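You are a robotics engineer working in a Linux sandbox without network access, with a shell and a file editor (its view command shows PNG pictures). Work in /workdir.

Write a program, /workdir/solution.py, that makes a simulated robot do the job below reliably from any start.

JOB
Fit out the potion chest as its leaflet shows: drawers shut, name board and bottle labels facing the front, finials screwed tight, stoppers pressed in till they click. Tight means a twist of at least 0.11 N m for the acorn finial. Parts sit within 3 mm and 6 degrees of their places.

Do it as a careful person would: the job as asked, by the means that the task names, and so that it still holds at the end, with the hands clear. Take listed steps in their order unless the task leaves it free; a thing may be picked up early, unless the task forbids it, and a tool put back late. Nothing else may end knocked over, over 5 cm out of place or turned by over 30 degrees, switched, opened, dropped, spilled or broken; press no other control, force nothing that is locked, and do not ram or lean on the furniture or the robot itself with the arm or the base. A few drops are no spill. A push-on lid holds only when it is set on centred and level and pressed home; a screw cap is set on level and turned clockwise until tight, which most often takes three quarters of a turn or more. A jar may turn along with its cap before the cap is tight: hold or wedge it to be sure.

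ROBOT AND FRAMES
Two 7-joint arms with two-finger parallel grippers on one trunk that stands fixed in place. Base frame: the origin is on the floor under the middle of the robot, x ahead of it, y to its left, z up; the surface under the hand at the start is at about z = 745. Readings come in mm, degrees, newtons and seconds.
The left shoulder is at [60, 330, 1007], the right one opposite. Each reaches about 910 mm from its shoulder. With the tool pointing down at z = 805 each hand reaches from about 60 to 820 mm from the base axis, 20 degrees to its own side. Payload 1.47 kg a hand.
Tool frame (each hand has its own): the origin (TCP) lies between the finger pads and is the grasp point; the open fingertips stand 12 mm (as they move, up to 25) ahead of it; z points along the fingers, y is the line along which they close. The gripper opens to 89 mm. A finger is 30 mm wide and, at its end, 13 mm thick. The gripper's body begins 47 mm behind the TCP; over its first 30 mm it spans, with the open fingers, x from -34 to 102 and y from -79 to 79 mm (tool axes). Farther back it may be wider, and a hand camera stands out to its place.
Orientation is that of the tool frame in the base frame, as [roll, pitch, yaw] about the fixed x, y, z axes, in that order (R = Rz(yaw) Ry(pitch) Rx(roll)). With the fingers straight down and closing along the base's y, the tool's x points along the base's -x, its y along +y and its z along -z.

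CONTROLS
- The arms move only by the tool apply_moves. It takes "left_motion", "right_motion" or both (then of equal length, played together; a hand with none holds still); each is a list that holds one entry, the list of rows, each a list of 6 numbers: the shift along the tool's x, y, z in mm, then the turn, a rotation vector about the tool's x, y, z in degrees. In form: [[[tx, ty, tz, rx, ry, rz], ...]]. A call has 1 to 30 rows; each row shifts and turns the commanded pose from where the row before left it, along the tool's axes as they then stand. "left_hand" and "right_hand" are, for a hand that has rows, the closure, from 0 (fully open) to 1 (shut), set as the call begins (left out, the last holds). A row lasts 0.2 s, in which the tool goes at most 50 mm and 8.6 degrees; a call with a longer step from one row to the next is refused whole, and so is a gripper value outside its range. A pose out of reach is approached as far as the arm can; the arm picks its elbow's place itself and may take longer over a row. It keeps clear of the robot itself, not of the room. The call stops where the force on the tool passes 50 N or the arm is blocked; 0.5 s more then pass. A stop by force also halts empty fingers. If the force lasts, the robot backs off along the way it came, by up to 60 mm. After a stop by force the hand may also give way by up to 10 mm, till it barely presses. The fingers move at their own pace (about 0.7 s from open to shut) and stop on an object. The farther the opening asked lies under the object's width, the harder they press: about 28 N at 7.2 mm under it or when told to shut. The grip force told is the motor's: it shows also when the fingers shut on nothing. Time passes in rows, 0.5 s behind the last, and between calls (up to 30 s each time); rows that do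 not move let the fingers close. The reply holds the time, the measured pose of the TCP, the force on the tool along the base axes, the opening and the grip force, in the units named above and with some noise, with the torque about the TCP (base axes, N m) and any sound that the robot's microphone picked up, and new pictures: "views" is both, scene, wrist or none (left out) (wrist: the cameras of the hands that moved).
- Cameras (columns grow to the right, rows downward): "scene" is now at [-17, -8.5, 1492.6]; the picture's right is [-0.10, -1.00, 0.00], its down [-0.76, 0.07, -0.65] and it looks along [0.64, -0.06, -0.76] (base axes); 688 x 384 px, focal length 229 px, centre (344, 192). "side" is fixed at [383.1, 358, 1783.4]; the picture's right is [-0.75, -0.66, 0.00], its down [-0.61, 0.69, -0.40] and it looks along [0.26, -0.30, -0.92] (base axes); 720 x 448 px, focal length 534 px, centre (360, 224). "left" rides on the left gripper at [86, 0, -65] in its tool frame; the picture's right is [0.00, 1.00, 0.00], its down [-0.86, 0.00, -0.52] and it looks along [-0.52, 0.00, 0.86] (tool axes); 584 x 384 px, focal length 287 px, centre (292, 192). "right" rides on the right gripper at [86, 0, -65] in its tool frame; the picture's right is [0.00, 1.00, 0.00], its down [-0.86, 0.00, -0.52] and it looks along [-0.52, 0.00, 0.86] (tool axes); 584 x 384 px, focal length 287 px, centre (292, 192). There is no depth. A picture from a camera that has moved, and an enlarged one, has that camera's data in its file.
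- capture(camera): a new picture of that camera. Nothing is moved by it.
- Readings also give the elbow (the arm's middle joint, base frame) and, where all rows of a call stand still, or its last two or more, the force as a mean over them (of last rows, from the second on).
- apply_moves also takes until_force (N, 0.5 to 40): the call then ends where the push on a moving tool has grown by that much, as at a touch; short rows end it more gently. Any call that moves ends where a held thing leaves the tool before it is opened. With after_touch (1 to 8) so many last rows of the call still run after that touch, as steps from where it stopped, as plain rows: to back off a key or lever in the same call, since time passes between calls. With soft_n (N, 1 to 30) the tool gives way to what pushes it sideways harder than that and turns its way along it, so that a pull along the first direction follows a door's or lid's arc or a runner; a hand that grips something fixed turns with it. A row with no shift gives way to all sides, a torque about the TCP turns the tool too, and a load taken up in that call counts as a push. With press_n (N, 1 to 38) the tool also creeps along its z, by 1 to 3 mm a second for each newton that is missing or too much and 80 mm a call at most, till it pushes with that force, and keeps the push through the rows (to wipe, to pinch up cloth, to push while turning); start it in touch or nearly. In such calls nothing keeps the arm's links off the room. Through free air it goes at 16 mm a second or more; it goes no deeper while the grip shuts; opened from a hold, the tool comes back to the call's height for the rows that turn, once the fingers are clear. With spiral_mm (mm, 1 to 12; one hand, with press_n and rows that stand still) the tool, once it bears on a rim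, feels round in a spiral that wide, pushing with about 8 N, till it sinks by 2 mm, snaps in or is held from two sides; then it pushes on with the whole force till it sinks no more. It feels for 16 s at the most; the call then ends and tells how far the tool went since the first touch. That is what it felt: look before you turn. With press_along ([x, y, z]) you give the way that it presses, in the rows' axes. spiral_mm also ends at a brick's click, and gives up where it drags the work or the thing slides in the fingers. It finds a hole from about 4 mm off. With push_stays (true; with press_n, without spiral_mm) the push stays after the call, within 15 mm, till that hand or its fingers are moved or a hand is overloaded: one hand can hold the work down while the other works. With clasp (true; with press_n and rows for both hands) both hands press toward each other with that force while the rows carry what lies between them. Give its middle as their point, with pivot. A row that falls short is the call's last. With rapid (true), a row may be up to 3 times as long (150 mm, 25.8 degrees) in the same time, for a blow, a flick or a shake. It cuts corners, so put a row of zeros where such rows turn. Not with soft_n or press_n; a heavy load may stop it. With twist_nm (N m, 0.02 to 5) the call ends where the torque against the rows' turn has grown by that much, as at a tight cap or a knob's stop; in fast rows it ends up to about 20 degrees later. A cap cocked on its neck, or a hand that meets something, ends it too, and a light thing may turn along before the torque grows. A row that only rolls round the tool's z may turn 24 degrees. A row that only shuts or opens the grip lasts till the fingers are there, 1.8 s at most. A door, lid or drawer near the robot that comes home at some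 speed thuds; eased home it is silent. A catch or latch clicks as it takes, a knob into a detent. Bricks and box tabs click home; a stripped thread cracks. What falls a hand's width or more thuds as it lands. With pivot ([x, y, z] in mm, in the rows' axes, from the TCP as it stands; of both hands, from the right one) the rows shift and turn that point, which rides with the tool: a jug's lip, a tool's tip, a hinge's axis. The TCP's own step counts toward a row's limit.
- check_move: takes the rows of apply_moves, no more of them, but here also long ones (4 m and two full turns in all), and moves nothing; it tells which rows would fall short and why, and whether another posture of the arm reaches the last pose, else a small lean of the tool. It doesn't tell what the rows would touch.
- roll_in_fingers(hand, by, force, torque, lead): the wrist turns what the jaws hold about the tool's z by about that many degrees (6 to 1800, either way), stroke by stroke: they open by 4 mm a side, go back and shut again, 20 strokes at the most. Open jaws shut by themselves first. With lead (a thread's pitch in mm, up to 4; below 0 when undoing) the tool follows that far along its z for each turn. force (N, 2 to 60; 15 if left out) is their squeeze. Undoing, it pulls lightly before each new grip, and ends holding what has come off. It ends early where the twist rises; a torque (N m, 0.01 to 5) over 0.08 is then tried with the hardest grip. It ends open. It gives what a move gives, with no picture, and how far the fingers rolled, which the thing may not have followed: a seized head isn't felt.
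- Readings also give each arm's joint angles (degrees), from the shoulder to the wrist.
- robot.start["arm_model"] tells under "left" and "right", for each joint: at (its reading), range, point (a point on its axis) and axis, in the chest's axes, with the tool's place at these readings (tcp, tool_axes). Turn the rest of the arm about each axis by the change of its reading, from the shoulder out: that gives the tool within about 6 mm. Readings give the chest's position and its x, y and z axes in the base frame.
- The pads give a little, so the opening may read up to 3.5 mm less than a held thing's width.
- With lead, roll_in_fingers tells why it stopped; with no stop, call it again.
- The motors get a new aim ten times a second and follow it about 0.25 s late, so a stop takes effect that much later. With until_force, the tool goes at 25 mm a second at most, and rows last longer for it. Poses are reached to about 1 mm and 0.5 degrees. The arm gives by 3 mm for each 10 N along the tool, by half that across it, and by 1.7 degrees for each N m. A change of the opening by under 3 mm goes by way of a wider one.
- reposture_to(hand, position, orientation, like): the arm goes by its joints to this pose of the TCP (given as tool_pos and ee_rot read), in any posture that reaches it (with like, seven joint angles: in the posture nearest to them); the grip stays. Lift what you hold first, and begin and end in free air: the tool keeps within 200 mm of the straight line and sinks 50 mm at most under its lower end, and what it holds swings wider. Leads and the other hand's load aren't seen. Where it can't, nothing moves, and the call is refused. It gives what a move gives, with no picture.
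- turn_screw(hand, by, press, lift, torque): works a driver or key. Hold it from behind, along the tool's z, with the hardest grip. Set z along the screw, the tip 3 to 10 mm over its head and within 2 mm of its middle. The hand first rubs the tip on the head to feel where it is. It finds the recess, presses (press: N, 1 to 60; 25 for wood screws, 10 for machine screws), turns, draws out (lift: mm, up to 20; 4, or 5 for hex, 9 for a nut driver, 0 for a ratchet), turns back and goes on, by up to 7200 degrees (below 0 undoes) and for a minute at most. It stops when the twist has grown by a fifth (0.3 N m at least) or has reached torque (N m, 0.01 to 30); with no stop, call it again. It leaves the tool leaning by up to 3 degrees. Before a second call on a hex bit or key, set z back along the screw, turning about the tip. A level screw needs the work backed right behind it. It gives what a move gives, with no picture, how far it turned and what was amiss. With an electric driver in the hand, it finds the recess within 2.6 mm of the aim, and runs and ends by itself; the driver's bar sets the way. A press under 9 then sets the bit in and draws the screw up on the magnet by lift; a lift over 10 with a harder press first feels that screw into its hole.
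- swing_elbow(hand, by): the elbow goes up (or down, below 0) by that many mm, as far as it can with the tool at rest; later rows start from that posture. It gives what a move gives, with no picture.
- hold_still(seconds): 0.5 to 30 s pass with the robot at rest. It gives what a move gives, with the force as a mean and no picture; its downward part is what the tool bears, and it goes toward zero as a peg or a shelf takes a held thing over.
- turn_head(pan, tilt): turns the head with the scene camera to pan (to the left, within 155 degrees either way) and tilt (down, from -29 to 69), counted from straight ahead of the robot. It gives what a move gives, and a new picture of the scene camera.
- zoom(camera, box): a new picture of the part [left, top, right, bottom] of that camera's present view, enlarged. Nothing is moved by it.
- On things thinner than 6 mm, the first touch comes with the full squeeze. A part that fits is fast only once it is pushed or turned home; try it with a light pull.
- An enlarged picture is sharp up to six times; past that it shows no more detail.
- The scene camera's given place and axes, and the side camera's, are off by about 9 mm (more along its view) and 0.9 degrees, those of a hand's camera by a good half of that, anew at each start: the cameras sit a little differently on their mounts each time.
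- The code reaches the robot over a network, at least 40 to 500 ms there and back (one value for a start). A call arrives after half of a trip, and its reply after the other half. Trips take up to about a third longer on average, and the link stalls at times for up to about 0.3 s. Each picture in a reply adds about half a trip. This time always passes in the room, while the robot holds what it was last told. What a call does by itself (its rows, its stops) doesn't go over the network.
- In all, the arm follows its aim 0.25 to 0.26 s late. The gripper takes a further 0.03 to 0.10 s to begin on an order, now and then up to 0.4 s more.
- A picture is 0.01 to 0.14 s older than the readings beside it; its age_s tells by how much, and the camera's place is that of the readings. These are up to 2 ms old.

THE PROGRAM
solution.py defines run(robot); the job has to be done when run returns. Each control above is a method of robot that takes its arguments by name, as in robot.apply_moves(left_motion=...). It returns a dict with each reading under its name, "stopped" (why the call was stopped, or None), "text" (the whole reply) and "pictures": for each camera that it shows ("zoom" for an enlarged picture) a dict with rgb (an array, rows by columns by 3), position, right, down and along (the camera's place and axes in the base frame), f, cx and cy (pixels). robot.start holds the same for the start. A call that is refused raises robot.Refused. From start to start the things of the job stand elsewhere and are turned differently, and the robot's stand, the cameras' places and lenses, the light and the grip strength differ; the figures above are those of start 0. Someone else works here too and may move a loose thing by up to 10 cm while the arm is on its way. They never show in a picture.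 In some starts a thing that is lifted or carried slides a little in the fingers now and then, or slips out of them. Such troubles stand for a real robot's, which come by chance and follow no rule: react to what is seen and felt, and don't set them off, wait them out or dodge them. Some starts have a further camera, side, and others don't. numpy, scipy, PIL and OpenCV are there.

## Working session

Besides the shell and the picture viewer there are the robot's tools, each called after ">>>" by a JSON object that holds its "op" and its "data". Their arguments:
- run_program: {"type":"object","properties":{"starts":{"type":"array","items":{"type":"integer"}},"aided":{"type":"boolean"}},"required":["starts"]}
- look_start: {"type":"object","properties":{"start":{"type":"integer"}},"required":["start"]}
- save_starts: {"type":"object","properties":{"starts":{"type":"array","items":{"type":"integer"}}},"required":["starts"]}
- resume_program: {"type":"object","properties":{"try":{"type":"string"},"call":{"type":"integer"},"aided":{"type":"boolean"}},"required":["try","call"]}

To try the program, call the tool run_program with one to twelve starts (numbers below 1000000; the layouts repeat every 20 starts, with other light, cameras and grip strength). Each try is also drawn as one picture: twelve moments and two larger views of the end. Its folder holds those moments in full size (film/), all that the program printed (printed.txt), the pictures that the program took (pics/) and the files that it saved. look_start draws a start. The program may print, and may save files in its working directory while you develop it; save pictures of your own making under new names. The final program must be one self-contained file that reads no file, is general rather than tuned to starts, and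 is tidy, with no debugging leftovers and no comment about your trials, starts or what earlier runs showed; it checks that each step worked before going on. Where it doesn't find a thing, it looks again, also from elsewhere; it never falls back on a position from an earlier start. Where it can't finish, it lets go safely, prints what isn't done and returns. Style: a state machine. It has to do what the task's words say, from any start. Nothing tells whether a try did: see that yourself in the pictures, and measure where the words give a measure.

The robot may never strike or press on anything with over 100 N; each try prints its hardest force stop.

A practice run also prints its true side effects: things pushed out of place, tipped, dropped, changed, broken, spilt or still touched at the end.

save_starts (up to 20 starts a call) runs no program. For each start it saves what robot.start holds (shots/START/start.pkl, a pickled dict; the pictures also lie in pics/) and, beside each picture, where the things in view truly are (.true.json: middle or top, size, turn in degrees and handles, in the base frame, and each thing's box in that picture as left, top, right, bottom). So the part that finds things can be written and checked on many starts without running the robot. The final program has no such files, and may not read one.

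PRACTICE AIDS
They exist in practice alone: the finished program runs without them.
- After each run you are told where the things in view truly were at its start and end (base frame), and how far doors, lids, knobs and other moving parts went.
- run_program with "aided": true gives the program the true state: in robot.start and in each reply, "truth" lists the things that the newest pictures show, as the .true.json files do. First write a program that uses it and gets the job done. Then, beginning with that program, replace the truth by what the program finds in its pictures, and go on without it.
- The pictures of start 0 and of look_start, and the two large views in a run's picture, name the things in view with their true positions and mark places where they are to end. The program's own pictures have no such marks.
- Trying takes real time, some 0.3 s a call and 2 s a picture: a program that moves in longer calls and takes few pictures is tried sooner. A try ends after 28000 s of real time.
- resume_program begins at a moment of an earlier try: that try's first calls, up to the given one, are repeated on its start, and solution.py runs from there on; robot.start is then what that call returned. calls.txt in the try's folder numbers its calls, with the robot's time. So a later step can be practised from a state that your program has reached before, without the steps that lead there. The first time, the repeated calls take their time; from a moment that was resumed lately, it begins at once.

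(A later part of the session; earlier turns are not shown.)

View /workdir/tmp/last_views.png

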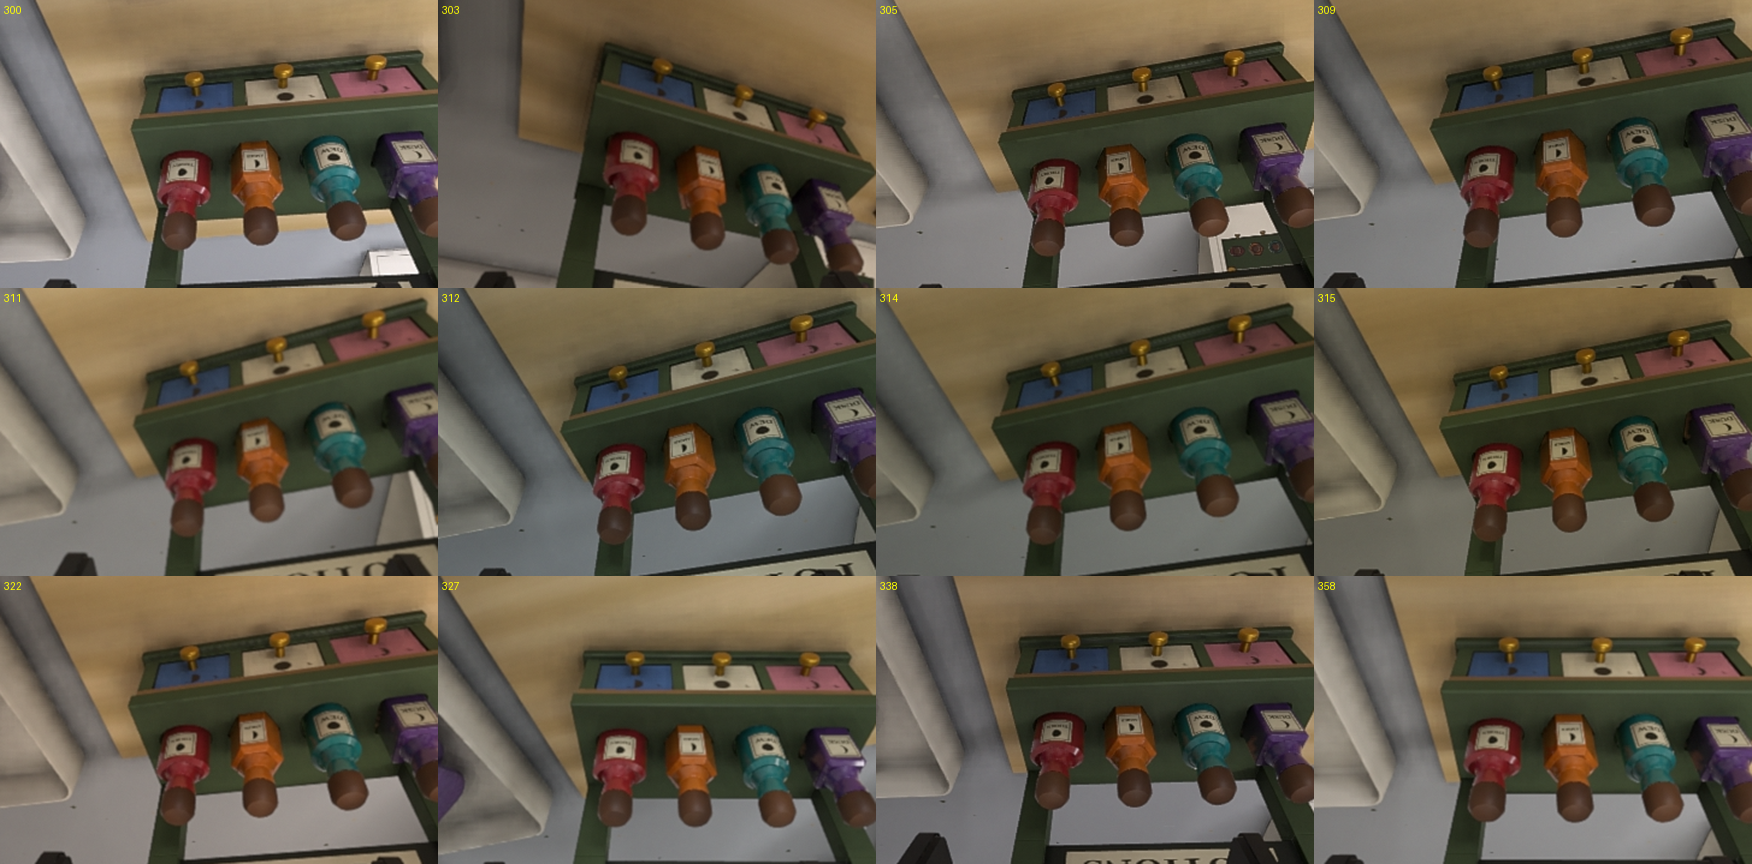

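View /workdir/tmp/fin302.png

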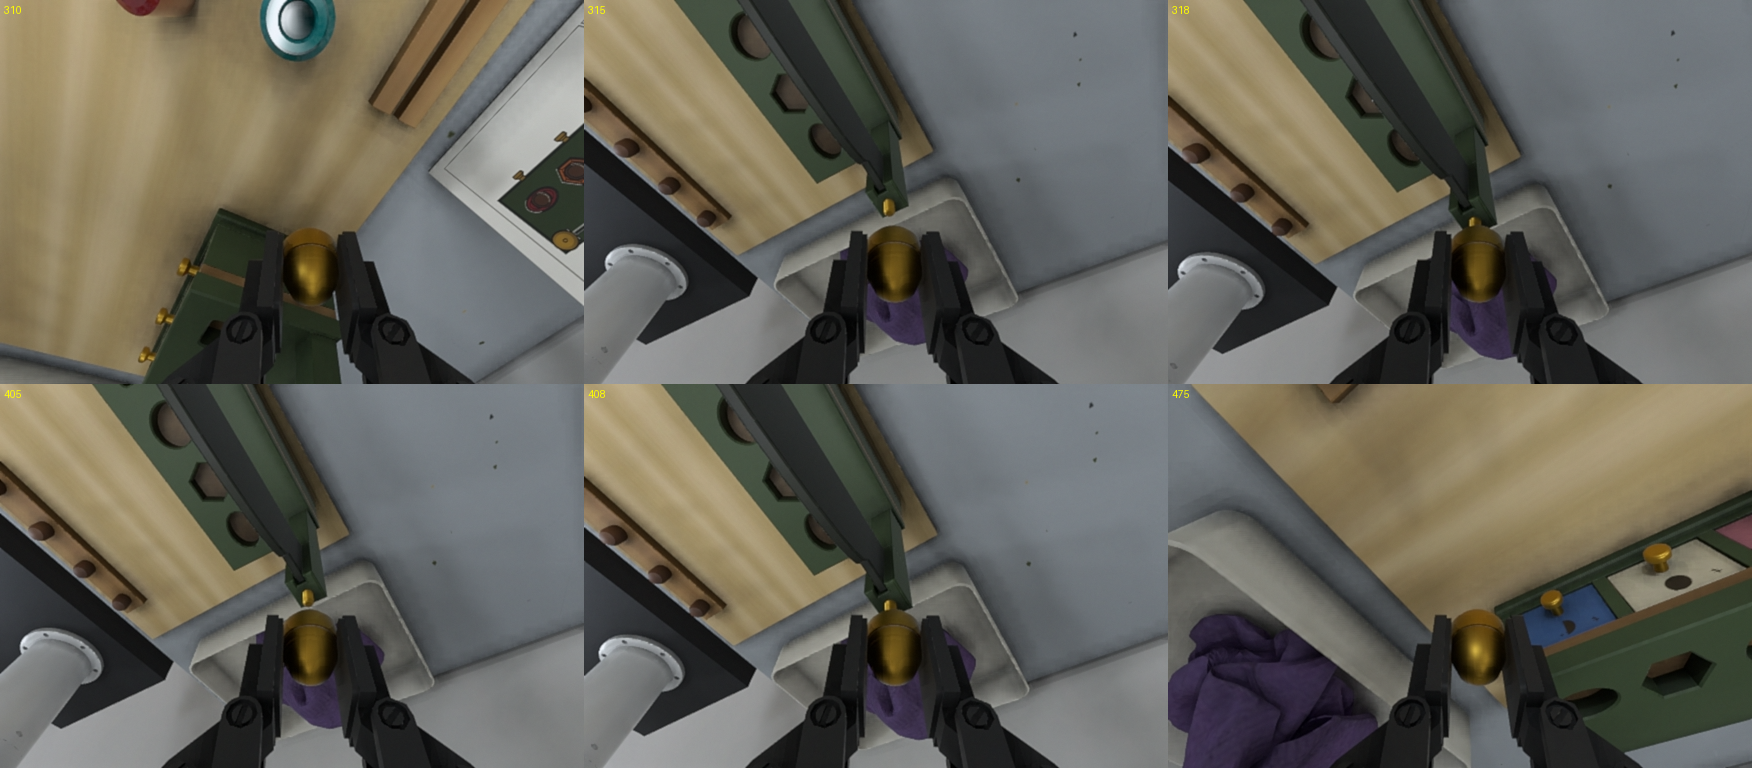

